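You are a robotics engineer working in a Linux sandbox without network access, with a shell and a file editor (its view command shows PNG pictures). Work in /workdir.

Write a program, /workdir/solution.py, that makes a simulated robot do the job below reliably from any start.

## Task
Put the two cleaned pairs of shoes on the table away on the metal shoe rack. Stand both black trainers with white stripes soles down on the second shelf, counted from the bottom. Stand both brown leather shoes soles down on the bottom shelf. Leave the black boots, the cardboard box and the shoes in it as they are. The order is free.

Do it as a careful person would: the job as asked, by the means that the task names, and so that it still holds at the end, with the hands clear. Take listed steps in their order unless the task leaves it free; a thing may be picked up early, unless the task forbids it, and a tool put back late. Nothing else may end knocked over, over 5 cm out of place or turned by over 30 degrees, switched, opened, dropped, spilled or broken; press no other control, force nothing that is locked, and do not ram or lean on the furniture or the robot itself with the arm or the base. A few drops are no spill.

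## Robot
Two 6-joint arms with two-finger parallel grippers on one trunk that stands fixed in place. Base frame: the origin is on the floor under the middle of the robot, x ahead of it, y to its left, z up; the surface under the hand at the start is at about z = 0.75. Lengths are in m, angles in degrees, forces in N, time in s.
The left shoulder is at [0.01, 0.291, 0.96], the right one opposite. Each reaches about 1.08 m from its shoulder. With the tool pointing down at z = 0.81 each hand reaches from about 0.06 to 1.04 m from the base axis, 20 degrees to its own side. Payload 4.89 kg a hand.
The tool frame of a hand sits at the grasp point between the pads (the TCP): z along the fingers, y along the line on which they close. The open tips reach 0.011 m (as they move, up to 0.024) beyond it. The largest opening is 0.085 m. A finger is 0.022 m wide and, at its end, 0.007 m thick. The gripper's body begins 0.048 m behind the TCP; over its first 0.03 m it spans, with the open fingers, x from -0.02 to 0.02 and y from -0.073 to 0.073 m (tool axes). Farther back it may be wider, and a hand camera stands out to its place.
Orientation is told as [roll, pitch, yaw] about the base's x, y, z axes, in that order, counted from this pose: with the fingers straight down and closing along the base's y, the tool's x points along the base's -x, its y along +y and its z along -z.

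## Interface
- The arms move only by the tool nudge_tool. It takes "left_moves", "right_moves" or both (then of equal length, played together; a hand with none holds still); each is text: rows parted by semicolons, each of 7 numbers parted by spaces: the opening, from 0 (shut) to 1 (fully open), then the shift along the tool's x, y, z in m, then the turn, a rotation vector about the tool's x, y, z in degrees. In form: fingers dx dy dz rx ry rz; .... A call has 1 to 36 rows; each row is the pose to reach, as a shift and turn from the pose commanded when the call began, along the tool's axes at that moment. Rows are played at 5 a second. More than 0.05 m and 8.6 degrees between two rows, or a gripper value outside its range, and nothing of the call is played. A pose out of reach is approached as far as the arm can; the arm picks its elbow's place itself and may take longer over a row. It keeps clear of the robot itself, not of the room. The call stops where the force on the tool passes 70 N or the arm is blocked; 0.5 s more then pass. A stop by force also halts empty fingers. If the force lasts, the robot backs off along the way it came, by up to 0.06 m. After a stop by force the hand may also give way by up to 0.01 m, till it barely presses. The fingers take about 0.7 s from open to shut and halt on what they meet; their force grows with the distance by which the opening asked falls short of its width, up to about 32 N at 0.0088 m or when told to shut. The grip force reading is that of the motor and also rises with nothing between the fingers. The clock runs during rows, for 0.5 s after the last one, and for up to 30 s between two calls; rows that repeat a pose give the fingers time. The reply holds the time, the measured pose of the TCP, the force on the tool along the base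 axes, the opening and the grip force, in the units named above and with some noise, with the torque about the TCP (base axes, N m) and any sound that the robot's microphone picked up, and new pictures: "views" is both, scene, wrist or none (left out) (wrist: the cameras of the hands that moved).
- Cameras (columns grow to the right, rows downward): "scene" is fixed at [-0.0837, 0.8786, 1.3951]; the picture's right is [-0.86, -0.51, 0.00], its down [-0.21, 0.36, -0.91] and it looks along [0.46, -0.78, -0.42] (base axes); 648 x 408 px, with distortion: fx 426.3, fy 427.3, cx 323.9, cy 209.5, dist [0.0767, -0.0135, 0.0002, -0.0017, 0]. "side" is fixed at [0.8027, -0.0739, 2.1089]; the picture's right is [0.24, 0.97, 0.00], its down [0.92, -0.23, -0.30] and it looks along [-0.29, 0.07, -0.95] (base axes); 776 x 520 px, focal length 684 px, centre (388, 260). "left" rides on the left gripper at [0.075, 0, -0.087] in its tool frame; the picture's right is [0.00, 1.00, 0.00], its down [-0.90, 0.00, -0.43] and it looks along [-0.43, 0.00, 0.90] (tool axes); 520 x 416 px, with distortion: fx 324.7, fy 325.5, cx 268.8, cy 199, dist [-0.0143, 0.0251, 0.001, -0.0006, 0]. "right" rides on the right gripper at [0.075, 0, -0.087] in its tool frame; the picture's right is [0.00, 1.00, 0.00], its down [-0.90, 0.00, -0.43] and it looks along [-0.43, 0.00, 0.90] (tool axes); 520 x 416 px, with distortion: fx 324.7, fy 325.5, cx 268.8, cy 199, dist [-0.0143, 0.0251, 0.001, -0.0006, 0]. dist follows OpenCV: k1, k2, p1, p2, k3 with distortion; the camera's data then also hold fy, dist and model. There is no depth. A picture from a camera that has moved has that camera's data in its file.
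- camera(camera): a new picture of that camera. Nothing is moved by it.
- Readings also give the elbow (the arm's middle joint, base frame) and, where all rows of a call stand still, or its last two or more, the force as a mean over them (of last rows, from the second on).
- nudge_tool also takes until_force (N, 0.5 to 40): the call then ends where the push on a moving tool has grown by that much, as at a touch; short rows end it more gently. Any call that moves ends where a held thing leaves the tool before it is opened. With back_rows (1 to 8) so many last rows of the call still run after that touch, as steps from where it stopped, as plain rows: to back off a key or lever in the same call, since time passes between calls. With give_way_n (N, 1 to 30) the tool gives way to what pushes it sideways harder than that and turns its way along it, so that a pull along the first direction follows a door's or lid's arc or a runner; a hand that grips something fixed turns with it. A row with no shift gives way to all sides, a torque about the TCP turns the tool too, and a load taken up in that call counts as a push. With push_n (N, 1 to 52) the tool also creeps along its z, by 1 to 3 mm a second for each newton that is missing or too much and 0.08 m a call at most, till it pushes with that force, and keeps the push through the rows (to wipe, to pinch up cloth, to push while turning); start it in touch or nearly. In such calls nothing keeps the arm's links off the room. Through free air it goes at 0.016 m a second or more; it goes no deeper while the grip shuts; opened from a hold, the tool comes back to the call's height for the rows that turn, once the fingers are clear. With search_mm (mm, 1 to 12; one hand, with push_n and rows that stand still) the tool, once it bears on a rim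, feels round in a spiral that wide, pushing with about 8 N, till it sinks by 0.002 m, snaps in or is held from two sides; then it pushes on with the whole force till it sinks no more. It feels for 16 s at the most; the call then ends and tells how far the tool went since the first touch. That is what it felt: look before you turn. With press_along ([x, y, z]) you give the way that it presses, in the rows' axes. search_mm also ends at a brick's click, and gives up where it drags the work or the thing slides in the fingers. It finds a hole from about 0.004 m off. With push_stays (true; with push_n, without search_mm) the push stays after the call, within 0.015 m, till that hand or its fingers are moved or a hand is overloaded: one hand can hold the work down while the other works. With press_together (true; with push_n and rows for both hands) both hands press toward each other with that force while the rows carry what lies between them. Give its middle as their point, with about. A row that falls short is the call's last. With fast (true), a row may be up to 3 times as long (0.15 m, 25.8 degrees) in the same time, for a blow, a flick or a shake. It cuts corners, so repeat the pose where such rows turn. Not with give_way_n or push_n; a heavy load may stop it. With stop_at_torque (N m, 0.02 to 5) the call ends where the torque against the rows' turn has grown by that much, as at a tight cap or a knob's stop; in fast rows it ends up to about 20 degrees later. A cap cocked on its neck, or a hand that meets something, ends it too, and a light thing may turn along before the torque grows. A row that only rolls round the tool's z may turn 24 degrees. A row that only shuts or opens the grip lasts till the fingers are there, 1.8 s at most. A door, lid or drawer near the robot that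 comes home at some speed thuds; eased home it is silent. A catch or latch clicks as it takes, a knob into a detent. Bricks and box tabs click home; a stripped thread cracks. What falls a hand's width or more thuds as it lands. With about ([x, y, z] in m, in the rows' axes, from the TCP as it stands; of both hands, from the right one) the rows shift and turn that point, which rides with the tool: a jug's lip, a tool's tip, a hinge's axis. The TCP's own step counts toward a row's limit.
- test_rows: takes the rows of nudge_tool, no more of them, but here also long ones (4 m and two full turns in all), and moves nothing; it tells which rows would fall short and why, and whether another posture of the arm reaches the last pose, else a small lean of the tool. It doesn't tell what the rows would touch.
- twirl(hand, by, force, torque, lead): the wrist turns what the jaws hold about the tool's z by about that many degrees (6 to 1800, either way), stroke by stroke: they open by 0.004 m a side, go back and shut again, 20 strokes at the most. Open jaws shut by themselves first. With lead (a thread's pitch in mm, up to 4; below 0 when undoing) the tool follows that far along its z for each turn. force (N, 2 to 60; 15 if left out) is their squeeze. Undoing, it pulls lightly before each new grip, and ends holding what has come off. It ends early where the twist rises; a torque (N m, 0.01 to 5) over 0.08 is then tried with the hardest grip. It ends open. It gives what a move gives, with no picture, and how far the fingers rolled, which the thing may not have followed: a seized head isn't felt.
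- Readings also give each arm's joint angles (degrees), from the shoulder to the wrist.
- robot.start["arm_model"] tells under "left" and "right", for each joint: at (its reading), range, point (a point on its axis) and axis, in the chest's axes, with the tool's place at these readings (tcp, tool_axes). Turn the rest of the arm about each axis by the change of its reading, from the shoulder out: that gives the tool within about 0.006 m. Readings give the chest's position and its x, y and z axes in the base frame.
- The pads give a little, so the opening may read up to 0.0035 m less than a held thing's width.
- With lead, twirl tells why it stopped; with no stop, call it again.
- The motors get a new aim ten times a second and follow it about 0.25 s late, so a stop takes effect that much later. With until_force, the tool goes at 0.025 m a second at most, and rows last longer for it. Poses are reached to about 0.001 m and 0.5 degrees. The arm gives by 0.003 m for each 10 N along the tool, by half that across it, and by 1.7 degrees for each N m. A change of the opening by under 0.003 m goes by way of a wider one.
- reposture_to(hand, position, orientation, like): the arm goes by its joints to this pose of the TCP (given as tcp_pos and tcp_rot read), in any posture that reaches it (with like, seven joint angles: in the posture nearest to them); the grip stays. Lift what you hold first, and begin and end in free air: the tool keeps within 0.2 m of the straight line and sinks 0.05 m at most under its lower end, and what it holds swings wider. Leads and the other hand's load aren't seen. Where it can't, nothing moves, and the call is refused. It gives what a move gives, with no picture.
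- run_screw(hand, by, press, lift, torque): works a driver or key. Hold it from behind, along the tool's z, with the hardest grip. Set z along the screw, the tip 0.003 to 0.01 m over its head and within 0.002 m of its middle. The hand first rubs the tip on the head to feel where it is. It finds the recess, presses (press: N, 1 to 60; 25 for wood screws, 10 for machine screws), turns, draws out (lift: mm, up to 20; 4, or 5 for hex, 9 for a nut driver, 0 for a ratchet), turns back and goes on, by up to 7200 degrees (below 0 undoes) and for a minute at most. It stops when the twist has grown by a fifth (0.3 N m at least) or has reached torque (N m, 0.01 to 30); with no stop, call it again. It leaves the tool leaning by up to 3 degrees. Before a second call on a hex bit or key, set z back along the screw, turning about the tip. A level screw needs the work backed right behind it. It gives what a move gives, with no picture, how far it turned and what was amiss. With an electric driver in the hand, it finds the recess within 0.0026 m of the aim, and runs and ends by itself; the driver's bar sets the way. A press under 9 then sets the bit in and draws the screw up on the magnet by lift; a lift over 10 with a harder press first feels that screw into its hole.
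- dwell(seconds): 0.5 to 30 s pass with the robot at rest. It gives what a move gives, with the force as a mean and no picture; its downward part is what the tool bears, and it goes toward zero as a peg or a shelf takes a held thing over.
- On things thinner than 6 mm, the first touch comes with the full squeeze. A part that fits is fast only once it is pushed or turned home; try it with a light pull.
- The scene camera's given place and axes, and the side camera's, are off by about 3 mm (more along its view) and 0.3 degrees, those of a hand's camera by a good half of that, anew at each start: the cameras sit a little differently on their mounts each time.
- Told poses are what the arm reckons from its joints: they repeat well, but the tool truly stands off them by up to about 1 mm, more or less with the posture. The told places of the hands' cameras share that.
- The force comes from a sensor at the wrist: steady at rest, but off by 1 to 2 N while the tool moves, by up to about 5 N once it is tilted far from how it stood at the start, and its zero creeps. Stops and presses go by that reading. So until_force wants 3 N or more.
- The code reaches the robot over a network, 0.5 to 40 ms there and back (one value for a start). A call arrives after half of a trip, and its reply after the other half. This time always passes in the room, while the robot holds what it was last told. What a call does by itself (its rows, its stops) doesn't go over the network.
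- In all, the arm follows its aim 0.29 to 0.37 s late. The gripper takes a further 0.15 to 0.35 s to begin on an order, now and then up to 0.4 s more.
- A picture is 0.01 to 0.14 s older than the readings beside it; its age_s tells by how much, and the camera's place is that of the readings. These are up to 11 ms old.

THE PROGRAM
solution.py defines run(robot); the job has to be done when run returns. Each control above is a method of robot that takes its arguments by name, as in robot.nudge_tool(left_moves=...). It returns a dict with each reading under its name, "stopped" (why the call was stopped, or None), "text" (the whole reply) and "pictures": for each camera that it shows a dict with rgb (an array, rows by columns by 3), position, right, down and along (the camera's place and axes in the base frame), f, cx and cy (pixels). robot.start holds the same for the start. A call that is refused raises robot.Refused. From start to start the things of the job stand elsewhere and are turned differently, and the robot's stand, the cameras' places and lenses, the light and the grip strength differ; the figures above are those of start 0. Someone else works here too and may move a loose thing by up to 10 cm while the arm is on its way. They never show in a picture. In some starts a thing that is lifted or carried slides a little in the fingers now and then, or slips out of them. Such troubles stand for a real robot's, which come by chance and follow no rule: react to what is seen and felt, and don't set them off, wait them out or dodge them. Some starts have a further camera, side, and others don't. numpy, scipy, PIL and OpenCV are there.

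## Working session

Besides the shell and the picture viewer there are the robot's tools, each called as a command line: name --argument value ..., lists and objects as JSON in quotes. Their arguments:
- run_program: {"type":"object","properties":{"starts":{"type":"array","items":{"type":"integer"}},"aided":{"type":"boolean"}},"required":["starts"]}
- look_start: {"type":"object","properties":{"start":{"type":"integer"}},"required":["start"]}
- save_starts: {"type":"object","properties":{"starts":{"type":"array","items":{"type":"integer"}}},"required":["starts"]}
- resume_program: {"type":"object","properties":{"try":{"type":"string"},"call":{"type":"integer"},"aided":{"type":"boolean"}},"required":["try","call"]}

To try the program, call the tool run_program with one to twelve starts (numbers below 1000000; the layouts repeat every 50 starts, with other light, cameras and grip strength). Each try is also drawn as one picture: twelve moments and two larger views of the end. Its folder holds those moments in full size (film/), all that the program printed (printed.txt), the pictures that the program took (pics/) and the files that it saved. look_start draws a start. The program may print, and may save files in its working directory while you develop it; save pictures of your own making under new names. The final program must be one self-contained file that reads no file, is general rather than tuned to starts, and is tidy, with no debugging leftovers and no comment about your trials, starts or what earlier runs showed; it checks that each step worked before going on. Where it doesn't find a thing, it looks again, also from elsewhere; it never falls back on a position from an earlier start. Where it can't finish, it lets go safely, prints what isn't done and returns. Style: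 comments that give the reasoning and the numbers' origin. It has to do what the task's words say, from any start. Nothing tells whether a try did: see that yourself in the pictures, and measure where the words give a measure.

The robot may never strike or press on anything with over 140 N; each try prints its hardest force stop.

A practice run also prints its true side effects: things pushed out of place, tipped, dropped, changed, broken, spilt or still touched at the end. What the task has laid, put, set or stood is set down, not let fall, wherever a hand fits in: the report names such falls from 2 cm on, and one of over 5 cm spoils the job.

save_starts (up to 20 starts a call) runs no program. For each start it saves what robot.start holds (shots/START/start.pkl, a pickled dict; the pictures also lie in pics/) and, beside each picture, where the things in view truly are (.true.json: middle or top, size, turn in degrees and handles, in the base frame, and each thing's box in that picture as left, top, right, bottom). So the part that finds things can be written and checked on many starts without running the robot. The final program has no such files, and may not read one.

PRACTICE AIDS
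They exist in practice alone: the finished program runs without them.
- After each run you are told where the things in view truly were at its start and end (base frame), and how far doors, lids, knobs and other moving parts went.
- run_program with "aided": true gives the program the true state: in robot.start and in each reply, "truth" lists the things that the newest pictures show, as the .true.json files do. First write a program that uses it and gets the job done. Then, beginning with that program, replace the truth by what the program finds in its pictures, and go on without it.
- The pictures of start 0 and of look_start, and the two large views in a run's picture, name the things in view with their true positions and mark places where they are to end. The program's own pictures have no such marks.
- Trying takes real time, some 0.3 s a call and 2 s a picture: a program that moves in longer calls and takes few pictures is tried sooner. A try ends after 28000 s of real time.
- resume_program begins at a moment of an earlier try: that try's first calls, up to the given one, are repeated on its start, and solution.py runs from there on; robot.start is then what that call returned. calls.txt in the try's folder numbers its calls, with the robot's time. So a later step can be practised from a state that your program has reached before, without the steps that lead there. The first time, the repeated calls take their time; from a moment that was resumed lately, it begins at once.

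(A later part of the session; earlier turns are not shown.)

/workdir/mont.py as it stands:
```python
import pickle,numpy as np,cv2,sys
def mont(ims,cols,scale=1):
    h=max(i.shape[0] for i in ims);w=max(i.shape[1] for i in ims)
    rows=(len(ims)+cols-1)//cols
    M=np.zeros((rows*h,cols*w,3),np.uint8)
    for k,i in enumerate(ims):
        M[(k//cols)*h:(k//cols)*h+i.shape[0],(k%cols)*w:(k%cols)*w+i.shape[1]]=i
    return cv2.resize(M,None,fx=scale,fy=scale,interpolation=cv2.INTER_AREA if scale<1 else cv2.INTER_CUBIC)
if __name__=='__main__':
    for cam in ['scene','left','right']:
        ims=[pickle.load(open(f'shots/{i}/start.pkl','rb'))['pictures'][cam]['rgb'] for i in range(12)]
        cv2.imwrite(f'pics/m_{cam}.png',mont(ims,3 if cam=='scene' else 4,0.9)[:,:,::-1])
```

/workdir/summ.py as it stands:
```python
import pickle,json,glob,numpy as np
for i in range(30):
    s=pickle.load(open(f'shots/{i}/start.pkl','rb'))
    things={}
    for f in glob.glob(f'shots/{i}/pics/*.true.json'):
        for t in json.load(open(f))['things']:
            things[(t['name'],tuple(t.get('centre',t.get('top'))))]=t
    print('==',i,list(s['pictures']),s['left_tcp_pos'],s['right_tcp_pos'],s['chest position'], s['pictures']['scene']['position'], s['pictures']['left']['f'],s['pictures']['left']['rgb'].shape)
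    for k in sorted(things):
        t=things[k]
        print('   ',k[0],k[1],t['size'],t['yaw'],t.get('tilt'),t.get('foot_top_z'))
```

View /workdir/pics/m_scene.png

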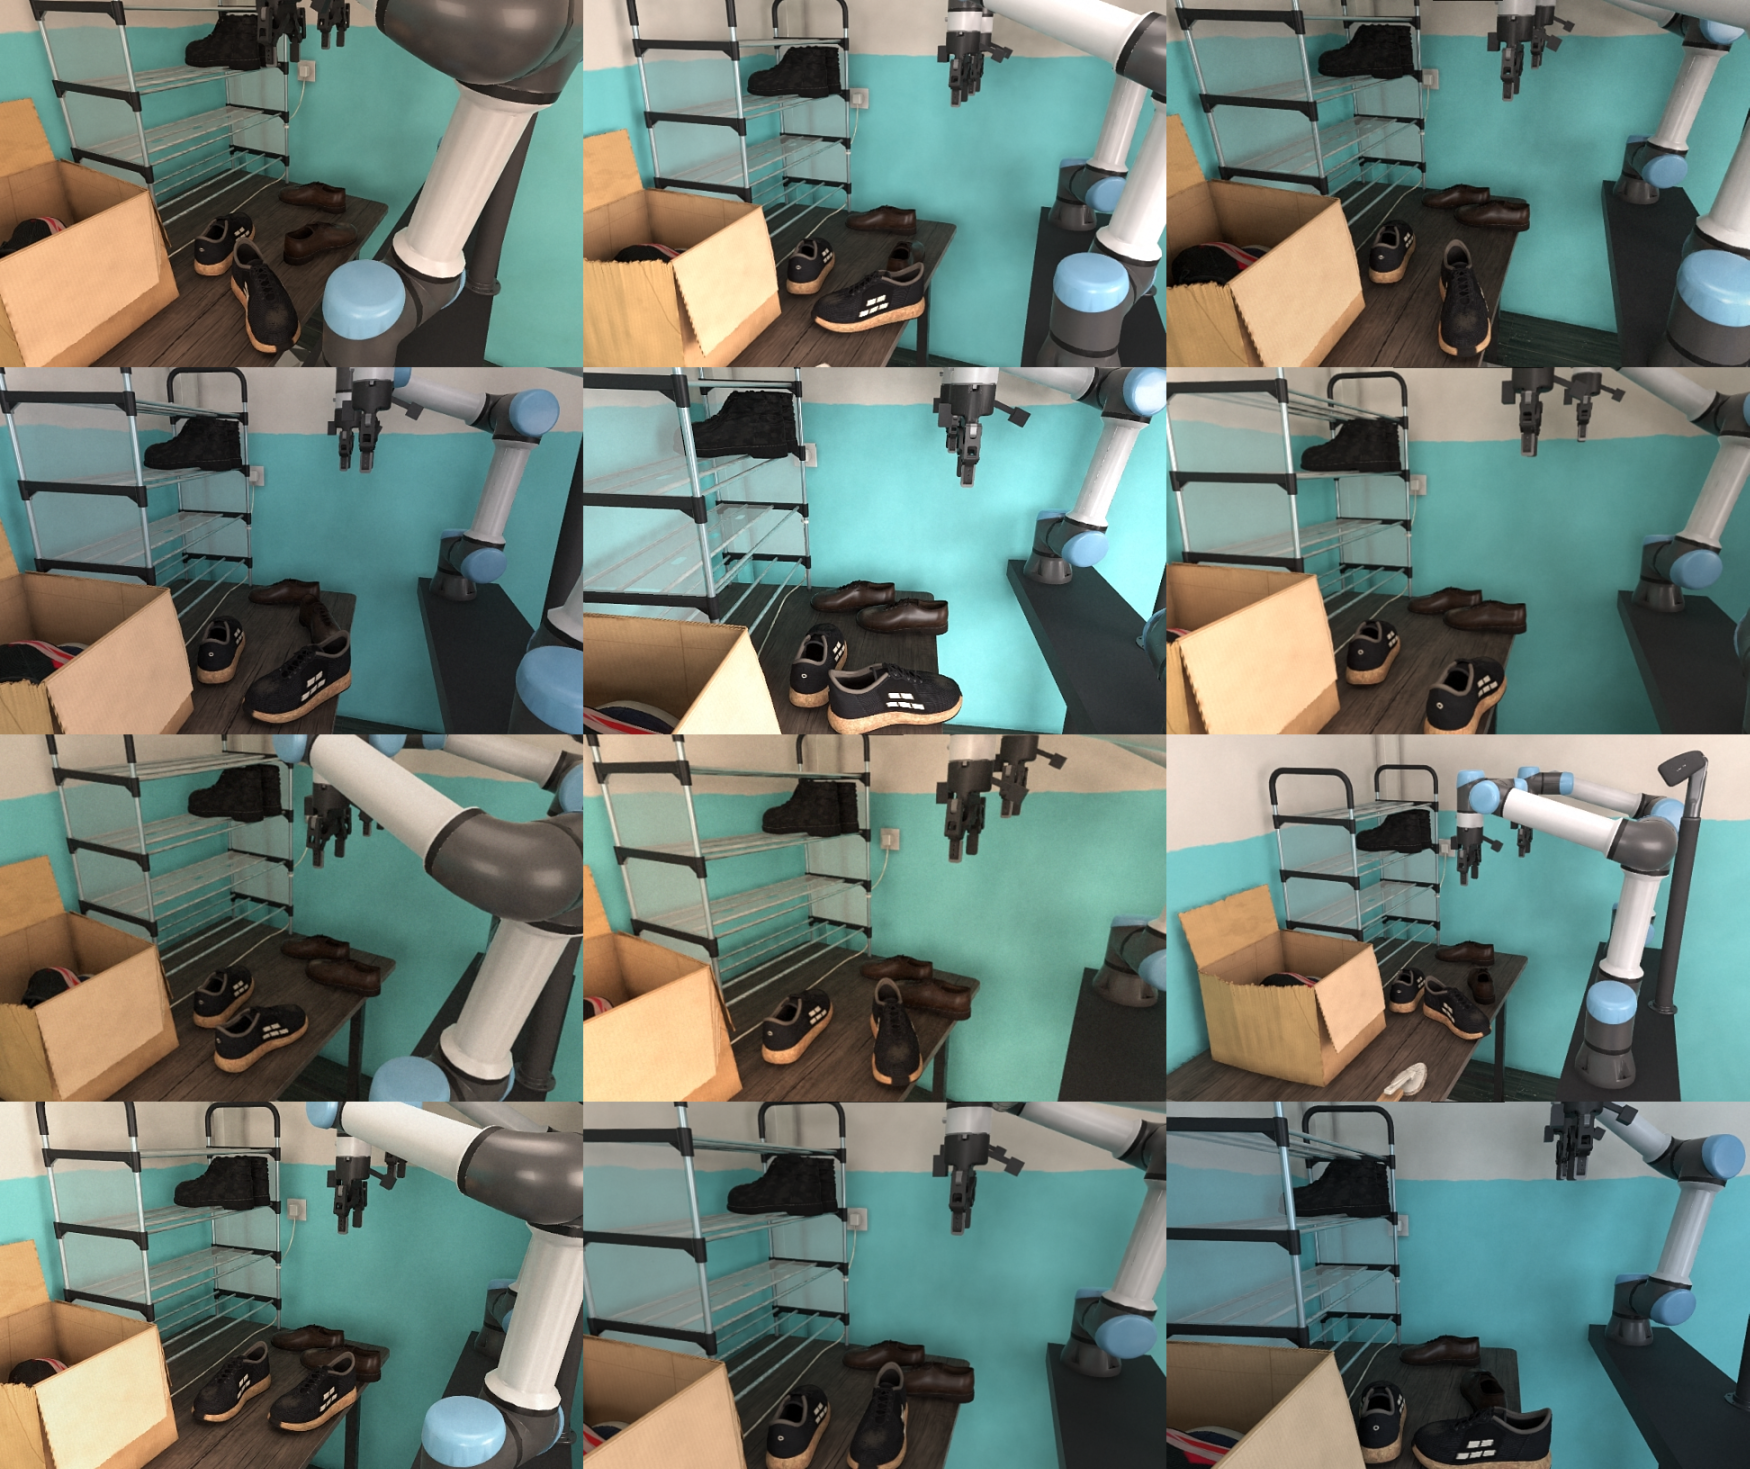

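View /workdir/pics/m_left.png

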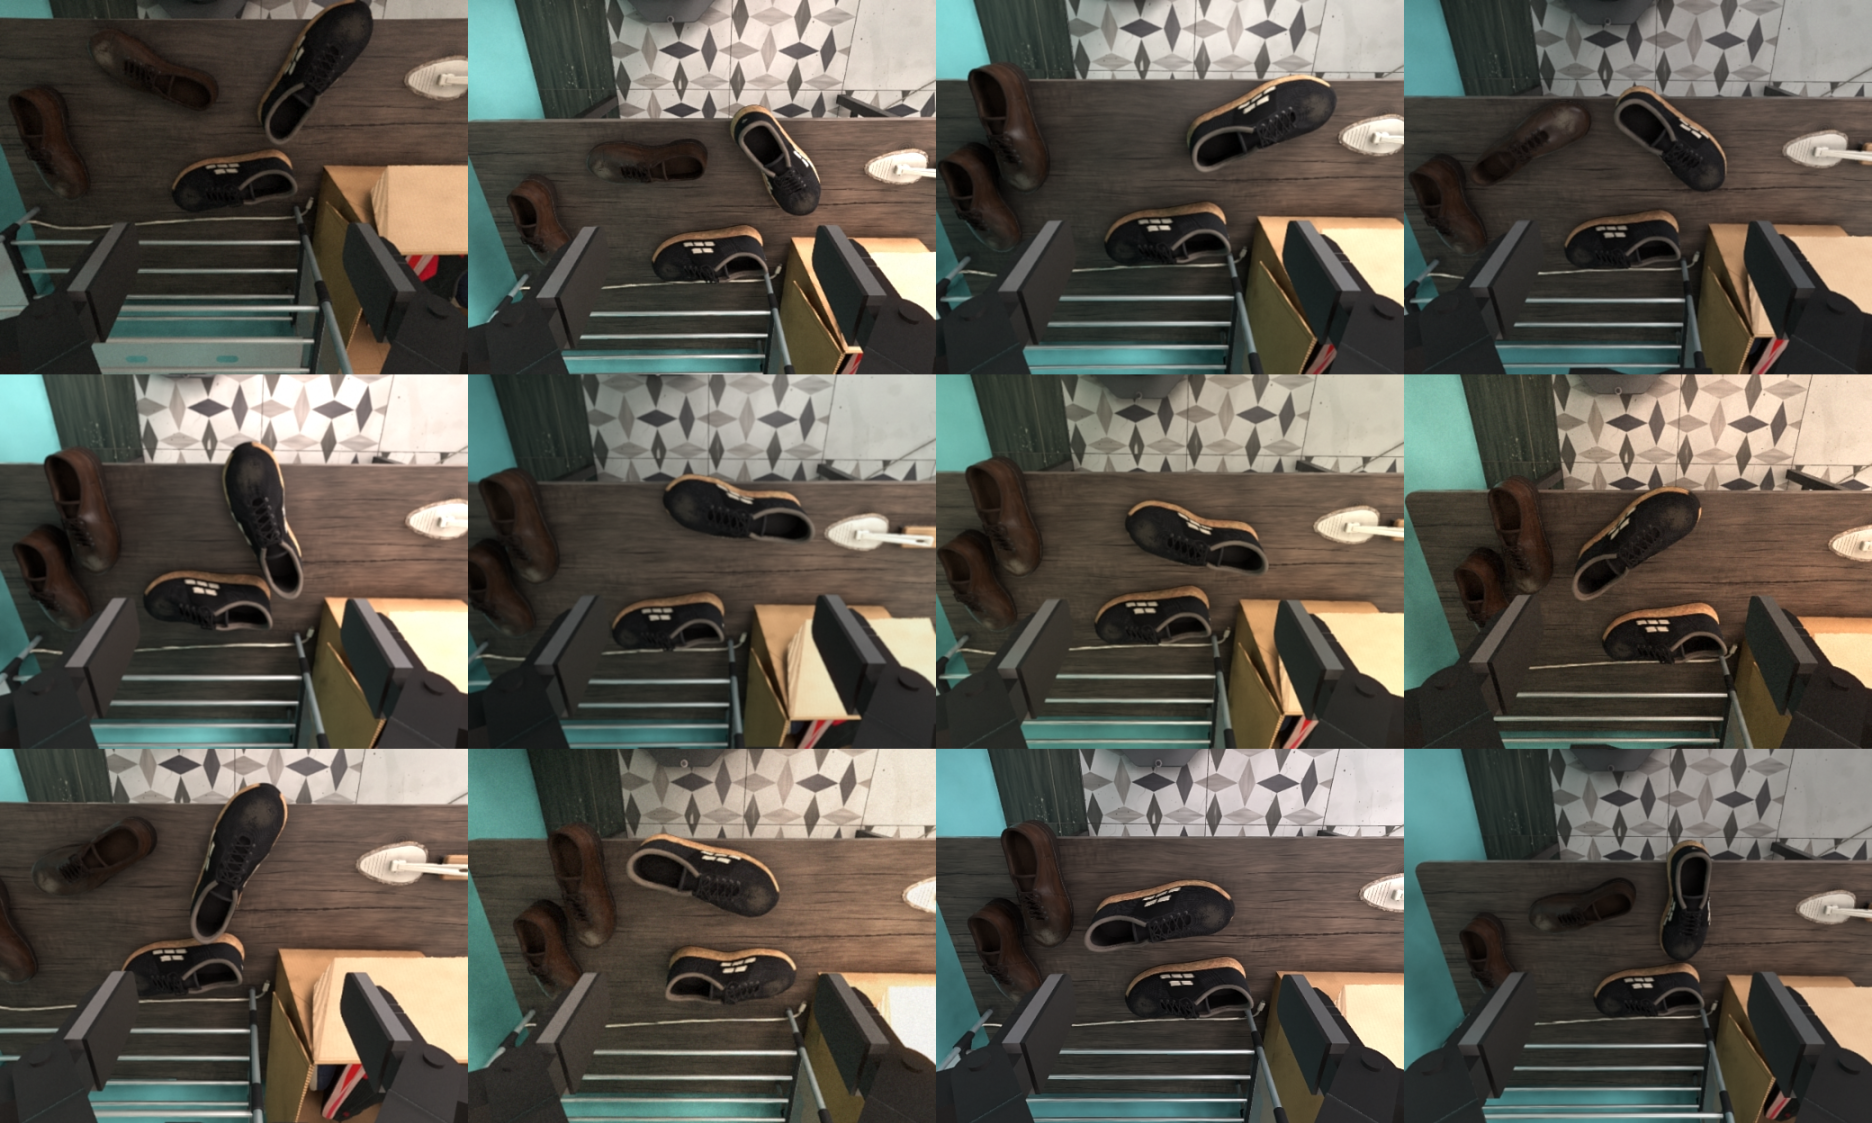

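```bash
cd /workdir; python3 summ.py | tail -n +131 | sed 's/\[0.29, 0.117, 0.122\]//; s/\[0.267, 0.098, 0.084\]//; s/0 \[0.75, 0.8..\]//' | grep -v second | cut -c1-150
```

```text
== 18 ['scene', 'right', 'left', 'side'] [0.3688, 0.1193, 1.3131] [0.3341, -0.1969, 1.3388] [0.0001, 0.0, 0.96] [0.3453 0.9185 1.3889] 324.7 (416, 520
    black trainer (0.54, 0.048, 0.811)  162.0 
    black trainer (0.773, 0.135, 0.811)  -76.0 
    bottom rack shelf (0.998, -0.027, 0.871) [0.61, 0.3] -90.0 None None
    leather shoe (0.478, -0.201, 0.792)  89.0 
    leather shoe (0.695, -0.252, 0.792)  0.0 
== 19 ['scene', 'right', 'left', 'side'] [0.3507, 0.1668, 1.3409] [0.4195, -0.2208, 1.2834] [-0.0, 0.0, 0.96] [0.3225 0.9097 1.3911] 324.7 (416, 520, 
    black trainer (0.461, 0.215, 0.811)  115.0 
    black trainer (0.723, 0.135, 0.811)  -76.0 
    bottom rack shelf (0.948, -0.027, 0.871) [0.61, 0.3] -90.0 None None
    leather shoe (0.49, -0.151, 0.792)  0.0 
    leather shoe (0.64, -0.321, 0.792)  -22.0 
== 20 ['scene', 'right', 'left', 'side'] [0.3703, 0.1152, 1.2455] [0.4959, -0.2608, 1.2464] [-0.0001, 0.0, 0.96] [0.0266 0.7386 1.252 ] 324.7 (416, 52
    black trainer (0.533, 0.137, 0.811)  -48.0 
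    black trainer (0.732, 0.168, 0.811)  -91.0 
    bottom rack shelf (0.998, -0.027, 0.871) [0.61, 0.3] -90.0 None None
    leather shoe (0.54, -0.151, 0.792)  0.0 
    leather shoe (0.695, -0.252, 0.792)  0.0 
== 21 ['scene', 'right', 'left', 'side'] [0.3584, 0.1492, 1.2854] [0.3479, -0.171, 1.3327] [-0.0001, -0.0001, 0.9599] [0.4686 0.9339 1.5019] 324.7 (41
    black trainer (0.587, 0.226, 0.811)  -94.0 
    black trainer (0.757, 0.1, 0.811)  85.0 
    bottom rack shelf (0.998, -0.027, 0.871) [0.61, 0.3] -90.0 None None
    leather shoe (0.573, -0.127, 0.792)  178.0 
    leather shoe (0.695, -0.252, 0.792)  0.0 
== 22 ['scene', 'right', 'left', 'side'] [0.3353, 0.1956, 1.317] [0.433, -0.194, 1.2669] [0.0, 0.0001, 0.9602] [0.3337 1.0209 1.253 ] 324.7 (416, 520,
    black trainer (0.43, 0.196, 0.811)  -93.0 
    black trainer (0.68, 0.194, 0.811)  102.0 
    bottom rack shelf (0.948, 0.023, 0.871) [0.61, 0.3] -90.0 None None
    leather shoe (0.49, -0.101, 0.792)  0.0 
    leather shoe (0.645, -0.202, 0.792)  0.0 
== 23 ['scene', 'right', 'left', 'side'] [0.3581, 0.1497, 1.3188] [0.3612, -0.1409, 1.2985] [0.0, -0.0, 0.96] [0.1723 0.8543 1.3317] 324.7 (416, 520, 
    black trainer (0.54, 0.099, 0.811)  9.0 
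    black trainer (0.773, 0.185, 0.811)  -76.0 
    bottom rack shelf (0.998, 0.023, 0.871) [0.61, 0.3] -90.0 None None
    leather shoe (0.551, -0.076, 0.792)  -178.0 
    leather shoe (0.695, -0.202, 0.792)  0.0 
== 24 ['scene', 'right', 'left', 'side'] [0.4156, 0.2302, 1.2904] [0.432, -0.1962, 1.2461] [0.0, -0.0001, 0.9598] [0.2716 0.9565 1.4437] 324.7 (416, 5
    black trainer (0.499, 0.288, 0.811)  -107.0 
    black trainer (0.773, 0.135, 0.811)  -76.0 
    bottom rack shelf (0.998, -0.027, 0.871) [0.61, 0.3] -90.0 None None
    leather shoe (0.549, -0.023, 0.792)  99.0 
    leather shoe (0.686, -0.303, 0.792)  -6.0 
== 25 ['scene', 'right', 'left', 'side'] [0.3451, 0.1778, 1.2992] [0.3607, -0.1436, 1.282] [-0.0, 0.0, 0.9601] [0.4086 1.0556 1.297 ] 324.7 (416, 520,
    black trainer (0.529, 0.282, 0.811)  126.0 
    black trainer (0.773, 0.135, 0.811)  -76.0 
    bottom rack shelf (0.998, -0.027, 0.871) [0.61, 0.3] -90.0 None None
    leather shoe (0.54, -0.151, 0.792)  0.0 
    leather shoe (0.695, -0.252, 0.792)  0.0 
== 26 ['scene', 'right', 'left', 'side'] [0.3658, 0.1297, 1.3005] [0.3711, -0.1112, 1.3213] [-0.0001, -0.0001, 0.96] [0.2221 0.8527 1.5033] 324.7 (416
    black trainer (0.533, 0.248, 0.811)  148.0 
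    black trainer (0.773, 0.135, 0.811)  -76.0 
    bottom rack shelf (0.998, -0.027, 0.871) [0.61, 0.3] -90.0 None None
    leather shoe (0.536, -0.03, 0.792)  -129.0 
    leather shoe (0.695, -0.252, 0.792)  0.0 
== 27 ['scene', 'right', 'left', 'side'] [0.3769, 0.0912, 1.2958] [0.3362, -0.1928, 1.3282] [-0.0001, -0.0, 0.9601] [0.5279 0.8833 1.2566] 324.7 (416,
    black trainer (0.487, 0.063, 0.811)  85.0 
    black trainer (0.713, 0.062, 0.811)  -91.0 
    bottom rack shelf (0.998, -0.077, 0.871) [0.61, 0.3] -90.0 None None
    leather shoe (0.498, -0.317, 0.792)  90.0 
    leather shoe (0.695, -0.302, 0.792)  0.0 
== 28 ['scene', 'right', 'left', 'side'] [0.4474, 0.1578, 1.2462] [0.3578, -0.1507, 1.2921] [0.0001, 0.0, 0.96] [0.4488 0.9617 1.5009] 324.7 (416, 520
    black trainer (0.552, 0.263, 0.811)  -94.0 
    black trainer (0.74, 0.027, 0.811)  93.0 
    bottom rack shelf (0.998, -0.077, 0.871) [0.61, 0.3] -90.0 None None
    leather shoe (0.555, -0.051, 0.792)  113.0 
    leather shoe (0.695, -0.302, 0.792)  0.0 
== 29 ['scene', 'right', 'left', 'side'] [0.4088, 0.2399, 1.2818] [0.449, -0.1519, 1.2462] [0.0, -0.0001, 0.9601] [-0.1809  1.175   1.5672] 324.7 (416
    black trainer (0.519, 0.38, 0.811)  -58.0 
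    black trainer (0.705, 0.194, 0.811)  79.0 
    bottom rack shelf (0.998, 0.023, 0.871) [0.61, 0.3] -90.0 None None
    leather shoe (0.492, -0.114, 0.792)  90.0 
    leather shoe (0.695, -0.202, 0.792)  0.0 
```

```bash
cd /workdir
cat > base.py <<'E'
import numpy as np, pickle, time
from scipy.spatial.transform import Rotation as Rot
DOWN = np.diag([-1.0, 1.0, -1.0])
def Rz(a): return Rot.from_euler('z', a, degrees=True).as_matrix()
def Ry(a): return Rot.from_euler('y', a, degrees=True).as_matrix()
def Rx(a): return Rot.from_euler('x', a, degrees=True).as_matrix()
def tool_rot(heading, pitch, roll=0.0):
    return Rz(heading) @ Rx(roll) @ Ry(-pitch) @ DOWN
def rpy_to_R(rpy): return Rot.from_euler('xyz', rpy, degrees=True).as_matrix() @ DOWN
def R_to_rpy(R): return Rot.from_matrix(R @ DOWN).as_euler('xyz', degrees=True)
LIM = np.array([[-170,170],[-95,112],[2,164],[-66,273],[-170,170],[-175,175]])
def ik(hand, p, R):
    s = np.array([1, -1 if hand=='left' else 1, 1.0])
    p = p*s; z = R[:,2]*s; x = R[:,0]*s
    W = p - 0.242*z - np.array([0.06,-0.42,0.96])
    r = np.hypot(W[0],W[1])
    if r < 0.14: return None
    q1 = np.arctan2(W[1],W[0]) - np.arcsin(0.134/r)
    n = np.array([-np.sin(q1),np.cos(q1),0]); u = np.array([np.cos(q1),np.sin(q1),0])
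    a = np.cross(z,n); a/=np.linalg.norm(a)
    q6 = np.arccos(z@n)
    P = W-0.1*a
    pr,pz = P@u,P[2]
    c = (pr*pr+pz*pz-0.425**2-0.392**2)/(2*0.425*0.392)
    if abs(c)>1: return None
    q4 = np.arccos(c)
    q2 = np.arctan2(pr,pz)-np.arctan2(0.392*np.sin(q4),0.425+0.392*c)
    ang = np.arctan2(a@u,a[2])
    if ang < -np.pi/2: ang += 2*np.pi
    q5 = q2+q4+np.pi/2-ang
    q7 = np.arctan2(np.cross(-a,x)@z, -a@x)
    return np.degrees([q1,q2,q4,q5,q6,q7])
class Bot:
    def __init__(s, robot):
        s.r = robot; s.last = robot.start; s.open={'left':1.0,'right':1.0}; s.log=[]
    def pose(s,h):
        return np.array(s.last[h+'_tcp_pos']), rpy_to_R(s.last[h+'_tcp_rot'])
    def play(s,h,poses,opening=None,**kw):
        if opening is not None: s.open[h]=opening
        while poses:
            part,poses=poses[:36],poses[36:]
            p0,R0=s.pose(h)
            rows=[]
            for p,R in part:
                d=R0.T@(p-p0); rv=Rot.from_matrix(R0.T@R).as_rotvec(degrees=True)
                rows.append(' '.join(f'{v:.5f}' for v in [s.open[h],*d,*rv]))
            s.last=s.r.nudge_tool(**{h+'_moves':'; '.join(rows)},**kw)
            if s.last['stopped']:
                print('STOPPED',s.last['stopped']); break
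        return s.last
    def line(s,a,b,step=0.04,turn=7):
        (p0,R0),(p1,R1)=a,b
        rv=Rot.from_matrix(R0.T@R1).as_rotvec()
        n=int(max(1,np.ceil(np.linalg.norm(p1-p0)/step),np.ceil(np.degrees(np.linalg.norm(rv))/turn)))
        return [(p0+(p1-p0)*k/n,R0@Rot.from_rotvec(rv*k/n).as_matrix()) for k in range(1,n+1)]
    def go(s,h,p,R=None,step=0.04,turn=7,opening=None,**kw):
        a=s.pose(h)
        return s.play(h,s.line(a,(np.array(p,float),a[1] if R is None else R),step,turn),opening,**kw)
    def grip(s,h,o):
        s.open[h]=o
        s.last=s.r.nudge_tool(**{h+'_moves':f'{o} 0 0 0 0 0 0'})
        return s.last
    def shot(s,cam,tag=''):
        r=s.r.camera(camera=cam)
        s.log.append(dict(tag=tag,cam=cam,pic=r['pictures'][cam],truth=r.get('truth'),read={k:v for k,v in s.last.items() if k not in('pictures','truth')}))
        return r
    def dump(s,name='log.pkl'):
        pickle.dump(s.log,open(name,'wb'))
def cam_pose(target,dist,heading,pitch):
    """tool pose such that the camera looks at target"""
    R=tool_rot(heading,pitch)
    c=np.array(target)-dist*(R@np.array([-0.43,0,0.903]))
    return c-R@np.array([0.075,0,-0.087]),R
E
cat > t.py <<'E'
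from base import *
for i in range(3):
    s=pickle.load(open(f'shots/{i}/start.pkl','rb'))
    for h in ('left','right'):
        print(ik(h,np.array(s[h+'_tcp_pos']),rpy_to_R(s[h+'_tcp_rot'])).round(1),s[h+'_joint angles'])
print(tool_rot(0,45).round(2))
E
python3 t.py
cat base.py > solution.py; cat >> solution.py <<'E'
import os
def run(robot):
    print(os.getcwd())
    b=Bot(robot)
    print([k for k in robot.start]); print(robot.start.get('truth'))
    b.go('left',[0.35,0.45,1.25],tool_rot(0,0))
    T=np.array([0.525,0.009,0.79])
    h='right'
    for hd,pt,d in [(0,-25,0.3),(0,-5,0.28),(0,25,0.28),(0,42,0.3),(-40,25,0.28),(-84,25,0.28),(-84,-5,0.28),(-84,-25,0.3),(-40,-5,0.28),(0,-5,0.28),(45,0,0.28),(45,30,0.28),(96,30,0.28),(96,0,0.28),(140,0,0.28),(165,10,0.28),(96,-25,0.3),(0,-25,0.3)]:
        p,R=cam_pose(T,d,hd,pt)
        q=ik(h,p,R)
        r=b.go(h,p,R)
        print(hd,pt,p.round(3),r[h+'_tcp_pos'],q.round(0),r[h+'_joint angles'],r[h+'_contact_force'],r[h+'_moment'],r['time'])
        x=b.shot(h,f'{hd},{pt}')
    print(x.keys())
    for p,pt in [([0.5,-0.03,1.1],30),([0.5,-0.03,1.0],60),([0.5,-0.2,1.0],60),([0.5,-0.2,1.2],45),([0.5,0.1,1.2],45),([0.5,0.1,1.0],60)]:
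        r=b.go(h,p,tool_rot(0,pt))
        b.shot(h,'rack')
    b.shot('scene'); b.shot('side')
    b.dump()
E
```

```text
[ 21.1 -12.2  76.8  64.8  90.   21.2] [21.1, -12.1, 0.0, 76.8, 64.7, 90.0, 21.2]
[26.3 -5.5 69.8 64.4 89.8 26.3] [26.3, -5.6, 0.0, 69.8, 64.4, 89.8, 26.3]
[ 23.2 -11.2  80.3  69.1  90.   23.2] [23.2, -11.3, 0.0, 80.4, 69.1, 90.0, 23.2]
[26.2 -7.9 78.5 70.7 89.9 26.2] [26.2, -7.9, 0.0, 78.5, 70.7, 89.9, 26.2]
[16.2 -5.3 79.8 74.5 90.  16.2] [16.2, -5.3, 0.0, 79.8, 74.5, 90.0, 16.2]
[12.3 -8.4 78.4 70.  90.  12.3] [12.3, -8.4, 0.0, 78.4, 70.0, 90.0, 12.3]
[[-0.71  0.    0.71]
 [ 0.    1.    0.  ]
 [-0.71  0.   -0.71]]
```

run_program --starts '[1]' --aided true

```text
start 1: the program ran to its end; ended at 48 s after 51 calls; force stops 0; side effects: none; picture: runs/004_start1/film.png
truly, at the start (base frame, m): black trainer middle [0.773, 0.135, 0.811], turned -76.0 degrees; second rack shelf top [0.998, -0.027, 1.046], turned -90.0 degrees; black trainer middle [0.53, 0.296, 0.811], turned 38.0 degrees; leather shoe middle [0.525, 0.009, 0.792], turned -84.0 degrees; bottom rack shelf top [0.998, -0.027, 0.871], turned -90.0 degrees; leather shoe middle [0.695, -0.252, 0.792], turned 0.0 degrees
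truly, at the end (base frame, m): black trainer middle [0.773, 0.135, 0.811], turned -76.0 degrees; second rack shelf top [0.998, -0.027, 1.046], turned -90.0 degrees; black trainer middle [0.53, 0.296, 0.811], turned 38.0 degrees; leather shoe middle [0.525, 0.009, 0.792], turned -84.0 degrees; bottom rack shelf top [0.998, -0.027, 0.871], turned -90.0 degrees; leather shoe middle [0.695, -0.252, 0.792], turned 0.0 degrees
 0.07, -0.09] 8.8
-40 25 [0.44  0.08  0.921] [0.4386, 0.0801, 0.9214] [ 50.  27.  94. 121. 115.  90.] [50.0, 26.5, 0.0, 94.2, 120.6, 115.1, 90.2] [-1.4, 0.1, -0.1] [-0.03, -0.18, 0.0] 10.8
-84 25 [0.513 0.12  0.921] [0.5137, 0.1206, 0.9219] [ 45.  44.  61.  88. 109. 132.] [45.5, 43.6, 0.0, 60.9, 88.1, 109.1, 132.1] [-1.5, 0.6, -0.2] [-0.09, -0.19, 0.03] 12.8
-84 -5 [0.522 0.04  0.959] [0.5223, 0.0402, 0.9583] [ 31.  23.  91. 115.  85. 115.] [31.2, 22.8, 0.0, 90.7, 115.8, 85.3, 115.0] [-0.1, 0.6, -0.4] [-0.09, -0.01, 0.01] 14.4
-84 -25 [ 0.528 -0.02   0.979] [0.5275, -0.0201, 0.9801] [ 18.  14. 104. 124.  66. 103.] [18.1, 13.7, 0.0, 104.4, 124.0, 65.5, 103.5] [0.2, 1.3, -0.1] [-0.22, 0.03, 0.05] 15.7
-40 -5 [0.501 0.029 0.959] [0.5019, 0.0281, 0.9588] [ 31.  22.  91. 111.  85.  71.] [31.3, 21.7, 0.0, 91.0, 110.8, 85.4, 71.4] [-0.3, 0.2, -0.5] [-0.03, -0.04, 0.0] 17.7
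0 -5 [0.494 0.009 0.959] [0.4936, 0.0093, 0.959] [ 31.  21.  92. 108.  87.  31.] [31.0, 20.5, 0.0, 92.0, 108.3, 87.5, 31.0] [0.0, 0.9, -0.5] [-0.13, 0.01, 0.01] 19.5
45 0 [ 0.493 -0.023  0.956] [0.4934, -0.0226, 0.9555] [ 29.  16. 100. 116.  90. -16.] [29.3, 16.4, 0.0, 99.3, 115.5, 89.9, -15.9] [-0.4, 0.7, -0.5] [-0.11, -0.06, -0.01] 21.5
45 30 [ 0.439 -0.077  0.911] [0.4384, -0.0773, 0.9107] [ 21.   5. 137. 170.  78. -21.] [21.2, 5.1, 0.0, 137.4, 170.8, 78.4, -20.8] [0.2, 1.6, 0.4] [-0.27, 0.05, -0.05] 23.1
96 30 [ 0.538 -0.113  0.911] [0.5377, -0.1128, 0.911] [  6.  15. 115. 130.  60. -90.] [6.1, 14.5, 0.0, 115.1, 129.4, 60.0, -90.0] [0.3, 1.2, -0.5] [-0.19, 0.03, 0.07] 25.3
96 0 [ 0.53  -0.036  0.956] [0.5296, -0.0355, 0.9559] [ 26.  19.  96. 115.  90. -70.] [26.6, 18.7, 0.0, 96.2, 114.9, 90.1, -69.3] [-0.2, 0.1, -0.8] [-0.02, -0.05, -0.01] 26.9
140 0 [ 0.56  -0.02   0.956] [0.5603, -0.0206, 0.9556] [  27.   23.   90.  113.   90. -113.] [26.4, 22.9, 0.0, 90.2, 113.0, 89.6, -113.8] [-1.2, 0.3, -0.6] [-0.04, -0.18, -0.01] 28.9
165 10 [ 0.596 -0.01   0.945] [0.5952, -0.0101, 0.9449] [  24.   31.   78.  101.   84. -142.] [23.8, 30.8, 0.0, 78.3, 101.5, 84.1, -141.5] [-0.8, 0.4, -0.6] [-0.07, -0.1, 0.0] 30.3
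96 -25 [0.522 0.038 0.979] [0.5228, 0.0369, 0.9802] [ 40.  33.  71.  89. 110. -53.] [40.3, 32.4, 0.0, 71.4, 89.3, 110.4, -53.0] [-1.5, -0.6, -0.5] [0.05, -0.21, 0.02] 33.1
0 -25 [0.554 0.009 0.979] [0.5537, 0.0097, 0.9797] [25. 35. 65. 77. 80. 23.] [25.3, 35.3, 0.0, 64.9, 77.1, 79.6, 23.1] [-0.3, 0.6, -0.6] [-0.11, -0.01, 0.05] 36.5
dict_keys(['stopped', 'text', 'taken', 'truth', 'pictures'])
```

```bash
cd /workdir; ls runs/004_start1 runs/004_start1/*/ | head -60; head -c 1500 runs/004_start1/printed.txt; python3 -c "
import pickle,cv2
from mont import mont
L=pickle.load(open('runs/004_start1/log.pkl','rb'))
cv2.imwrite('pics/a.png',mont([l['pic']['rgb'] for l in L[:18] if l['tag'] in ('0,-25','0,25','0,42','-84,25','-84,-5','-84,-25','45,30','96,30','96,0','165,10','96,-25')][:12],4,0.95)[:,:,::-1])
cv2.imwrite('pics/b.png',mont([l['pic']['rgb'] for l in L[18:24]],3,1.2)[:,:,::-1])
"
```

```text
runs/004_start1:
calls.txt
film
film.png
log.pkl
pics
printed.txt
solution.py

runs/004_start1/film/:
00_0s.png
01_6s.png
02_13s.png
03_19s.png
04_25s.png
05_30s.png
06_30s.png
07_36s.png
08_42s.png
09_48s.png
10_48s.png
11_48s.png

runs/004_start1/pics/:
000_left.json
000_left.png
000_right.json
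000_right.png
000_scene.json
000_scene.png
000_side.json
000_side.png
003_right.json
003_right.png
006_right.json
006_right.png
008_right.json
008_right.png
010_right.json
010_right.png
012_right.json
012_right.png
015_right.json
015_right.png
017_right.json
017_right.png
019_right.json
019_right.png
021_right.json
021_right.png
024_right.json
024_right.png
026_right.json
026_right.png
028_right.json
028_right.png
031_right.json
031_right.png
033_right.json
033_right.png
/workdir/runs/004_start1
['stopped', 'text', 'time', 'left_tcp_pos', 'left_tcp_rot', 'left_contact_force', 'left_moment', 'left_opening', 'left_grip_force', 'left_joint angles', 'left_elbow', 'right_tcp_pos', 'right_tcp_rot', 'right_contact_force', 'right_moment', 'right_opening', 'right_grip_force', 'right_joint angles', 'right_elbow', 'chest position', 'chest axes', 'truth', 'pictures', 'arm_model']
[{'name': 'black trainer', 'centre': [0.773, 0.135, 0.811], 'size': [0.29, 0.117, 0.122], 'yaw': -76.0, 'tilt': 0, 'foot_top_z': [0.75, 0.872]}, {'name': 'second rack shelf', 'top': [0.998, -0.027, 1.046], 'size': [0.61, 0.3], 'yaw': -90.0}, {'name': 'black trainer', 'centre': [0.53, 0.296, 0.811], 'size': [0.29, 0.117, 0.122], 'yaw': 38.0, 'tilt': 0, 'foot_top_z': [0.75, 0.872]}, {'name': 'leather shoe', 'centre': [0.525, 0.009, 0.792], 'size': [0.267, 0.098, 0.084], 'yaw': -84.0, 'tilt': 0, 'foot_top_z': [0.75, 0.834]}, {'name': 'bottom rack shelf', 'top': [0.998, -0.027, 0.871], 'size': [0.61, 0.3], 'yaw': -90.0}, {'name': 'leather shoe', 'centre': [0.695, -0.252, 0.792], 'size': [0.267, 0.098, 0.084], 'yaw': 0.0, 'tilt': 0, 'foot_top_z': [0.75, 0.834]}]
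0 -25 [0.554 0.009 0.979] [0.5538, 0.0091, 0.9798] [25. 35. 65. 77. 80. 23.] [25.3, 35.2, 0.0, 64.9, 77.1, 79.8, 23.1] [-0.4, 0.1, 0.1] [-0.02, -0.06, 0.01] 4.8
0 -5 [0.494 0.009 0.959] [0.4946, 0.0088, 0.9585] [ 31.  21.  92. 108.  87.  31.] [30.9, 20.6, 0.0, 91.9, 108.2, 87.3, 31.2] [0.4, 0.6, 0.1] [-0.07, 0.05, 0.01] 6.0
0
```

View /workdir/pics/a.png

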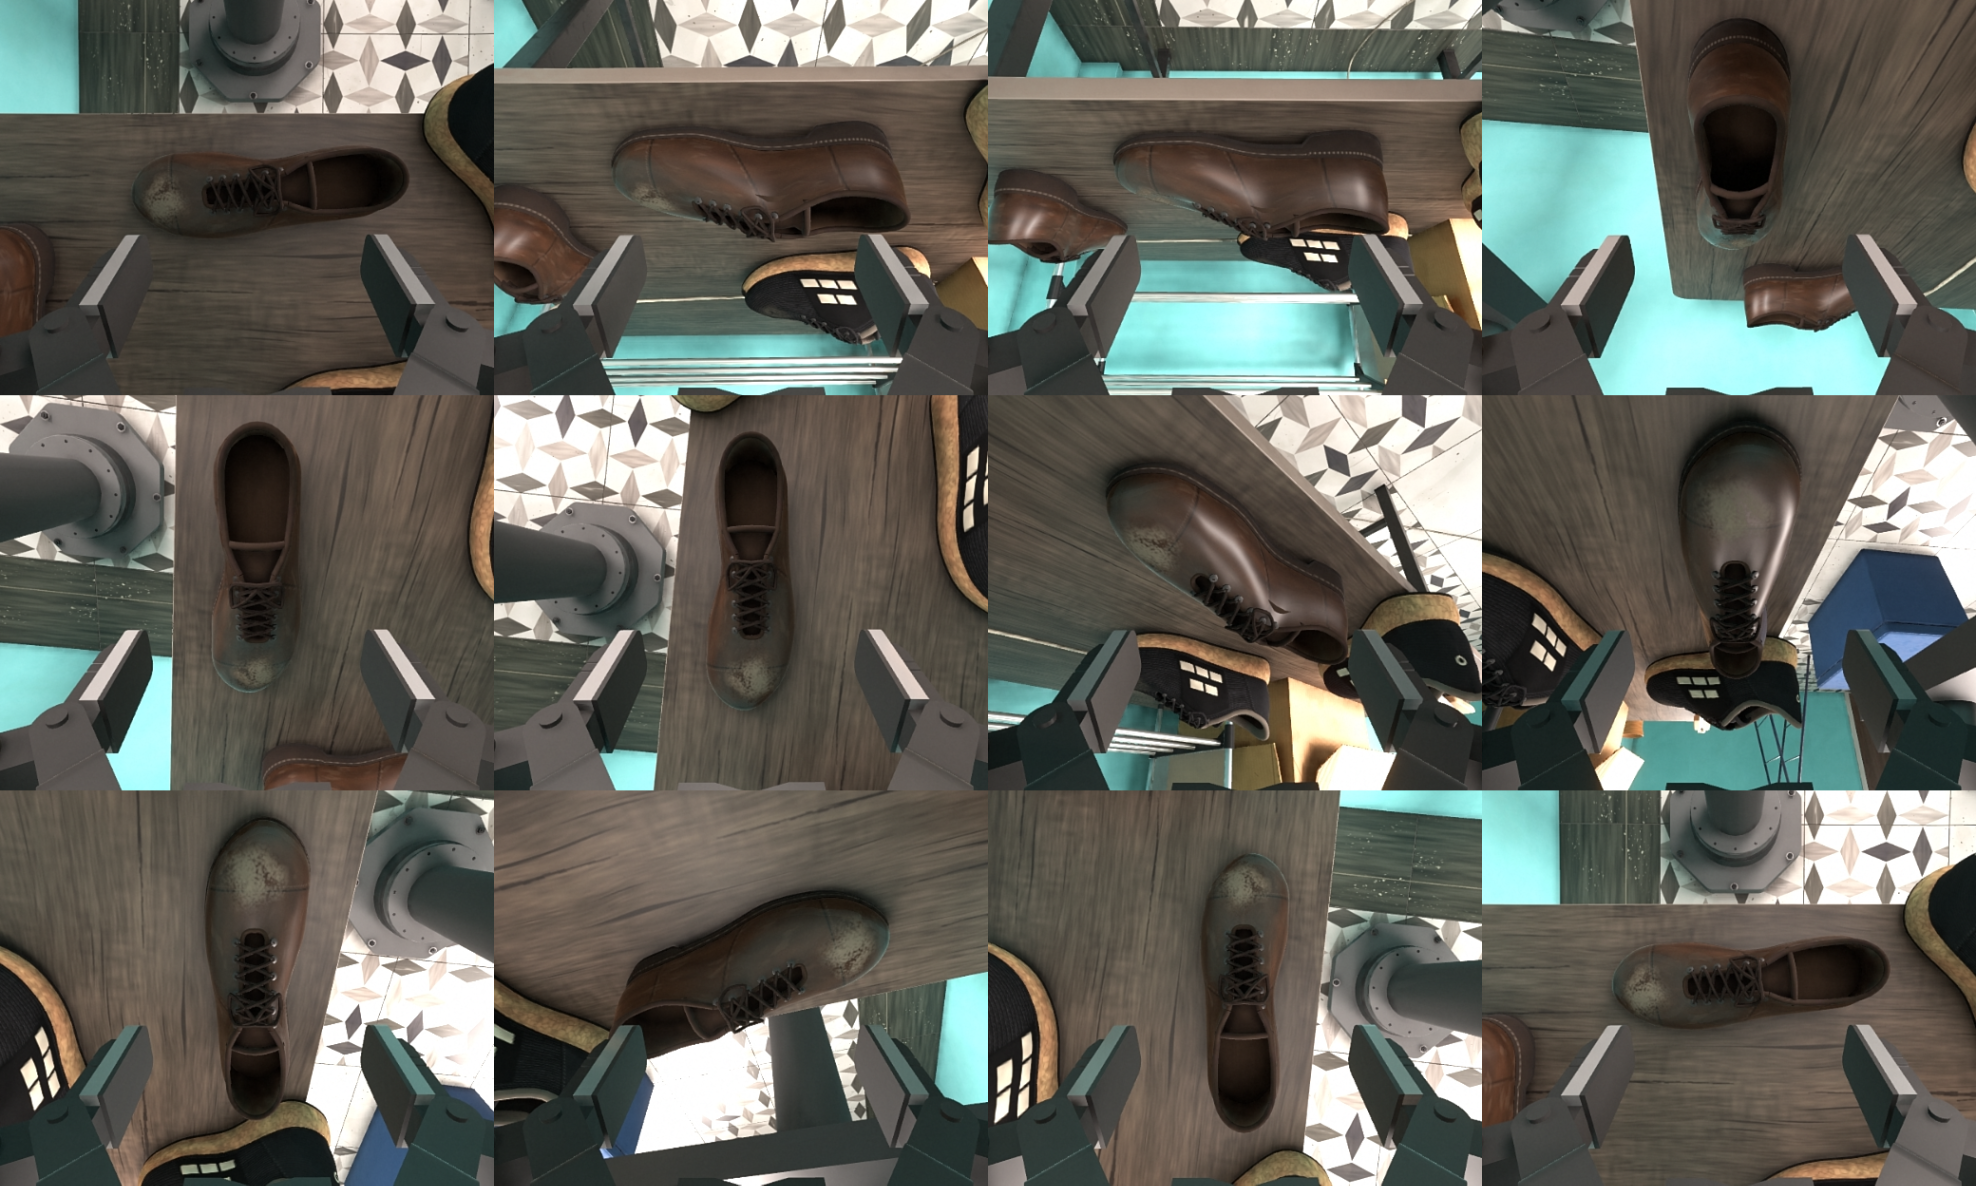

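View /workdir/pics/b.png

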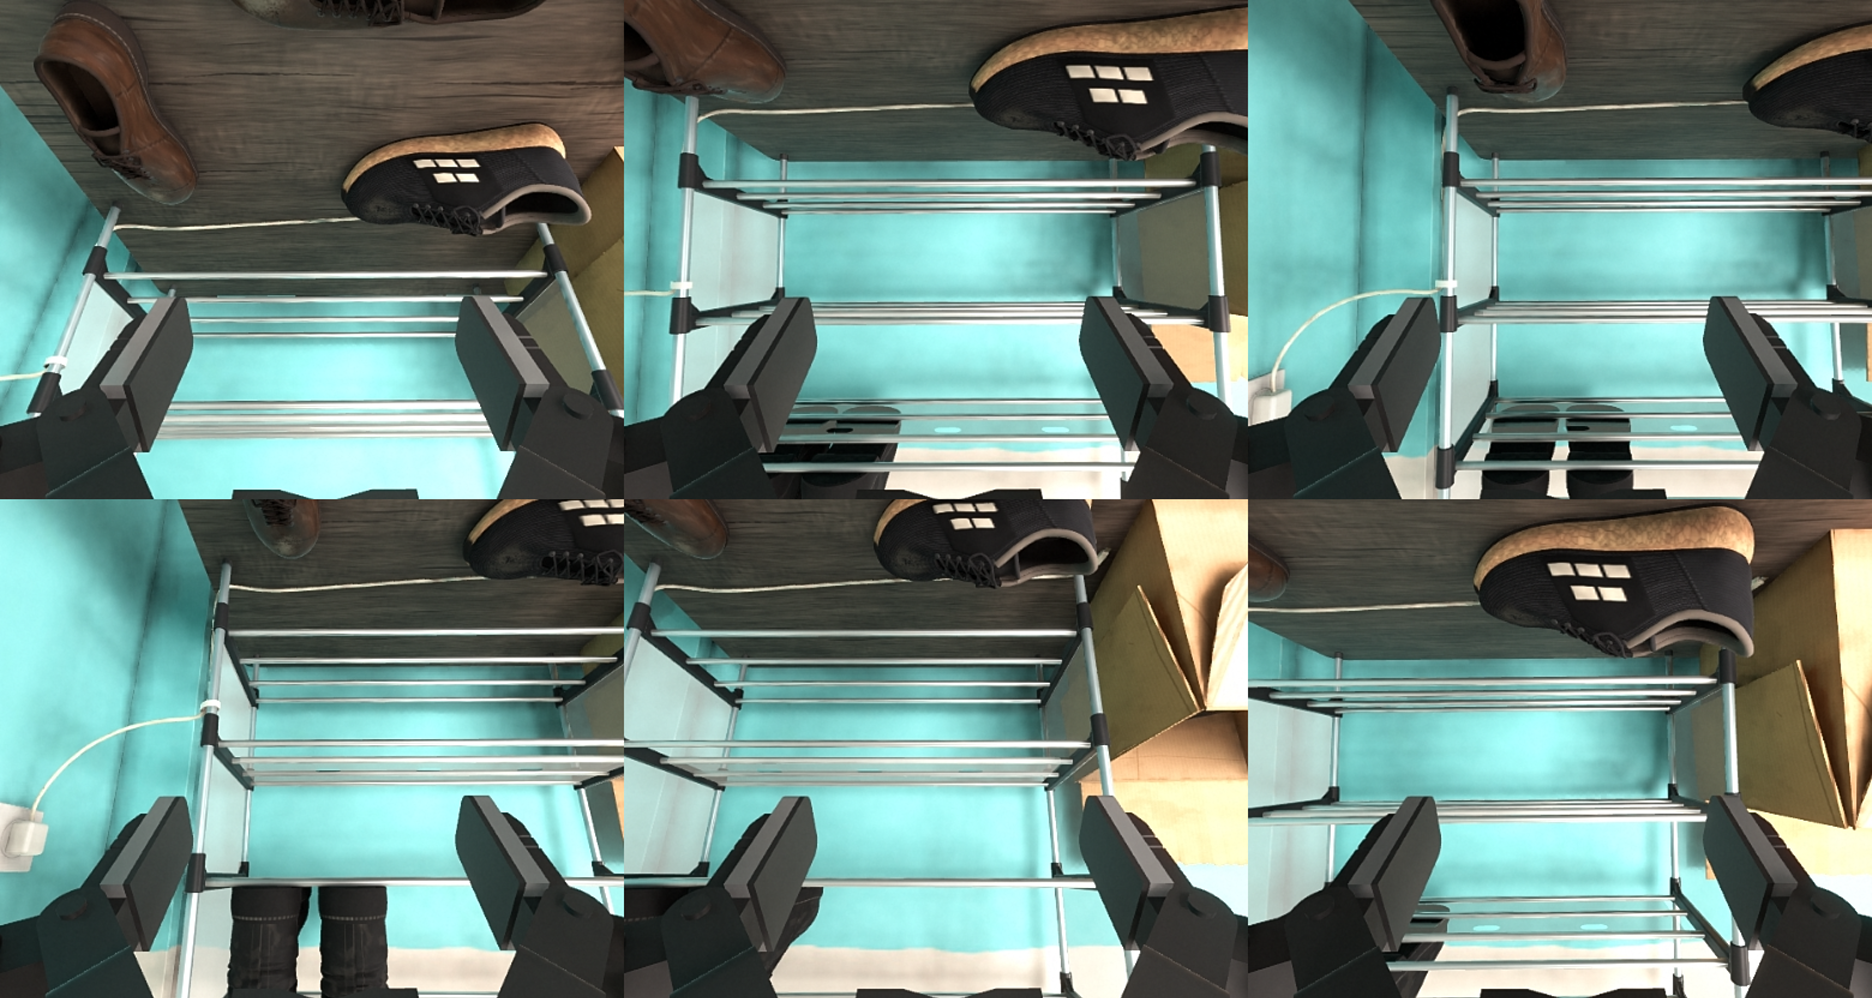

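```bash
cd /workdir; cat base.py > solution.py; cat >> solution.py <<'E'
def run(robot):
    b=Bot(robot)
    b.go('right',[0.35,-0.4,1.25],tool_rot(0,0))
    T=np.array([0.53,0.296,0.81])
    h='left'
    for hd,pt,d in [(38,-25,0.33),(38,-5,0.3),(38,25,0.3),(38,45,0.33),(80,25,0.3),(128,30,0.33),(128,0,0.3),(128,-25,0.33),(60,-10,0.3),(0,0,0.3),(-52,-25,0.33),(-52,0,0.3),(-52,25,0.3),(-52,45,0.33),(-100,15,0.3),(-142,10,0.3),(-142,-25,0.33),(-60,-10,0.33)]:
        p,R=cam_pose(T,d,hd,pt)
        q=ik(h,p,R)
        r=b.go(h,p,R)
        print(hd,pt,p.round(3),r[h+'_tcp_pos'],q.round(0))
        x=b.shot(h,f'{hd},{pt}')
    for p,hd,pt in [([0.45,0.3,1.25],0,0),([0.5,0.45,1.25],30,0),([0.5,0.45,1.1],0,40),([0.5,0.2,1.1],30,40),([0.5,0.1,1.2],0,80)]:
        r=b.go(h,p,tool_rot(hd,pt))
        b.shot(h,'rack')
    b.go(h,[0.5,0.1,1.1],tool_rot(0,45))
    b.shot('scene'); b.shot('side')
    b.grip(h,0.5); b.shot(h,'half')
    b.go(h,[0.5,0.1,1.1],tool_rot(0,0))
    b.shot('scene'); b.shot('side')
    b.go('right',[0.45,-0.25,1.08],tool_rot(90,60))
    b.shot('right','gripper')
    b.go(h,[0.5,0.1,1.1],tool_rot(90,0))
    b.shot('right','gripper')
    b.grip(h,0.05); b.shot(h,'shut')
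    b.shot('right','gripper')
    b.dump()
E
```

```text
(no output)
```

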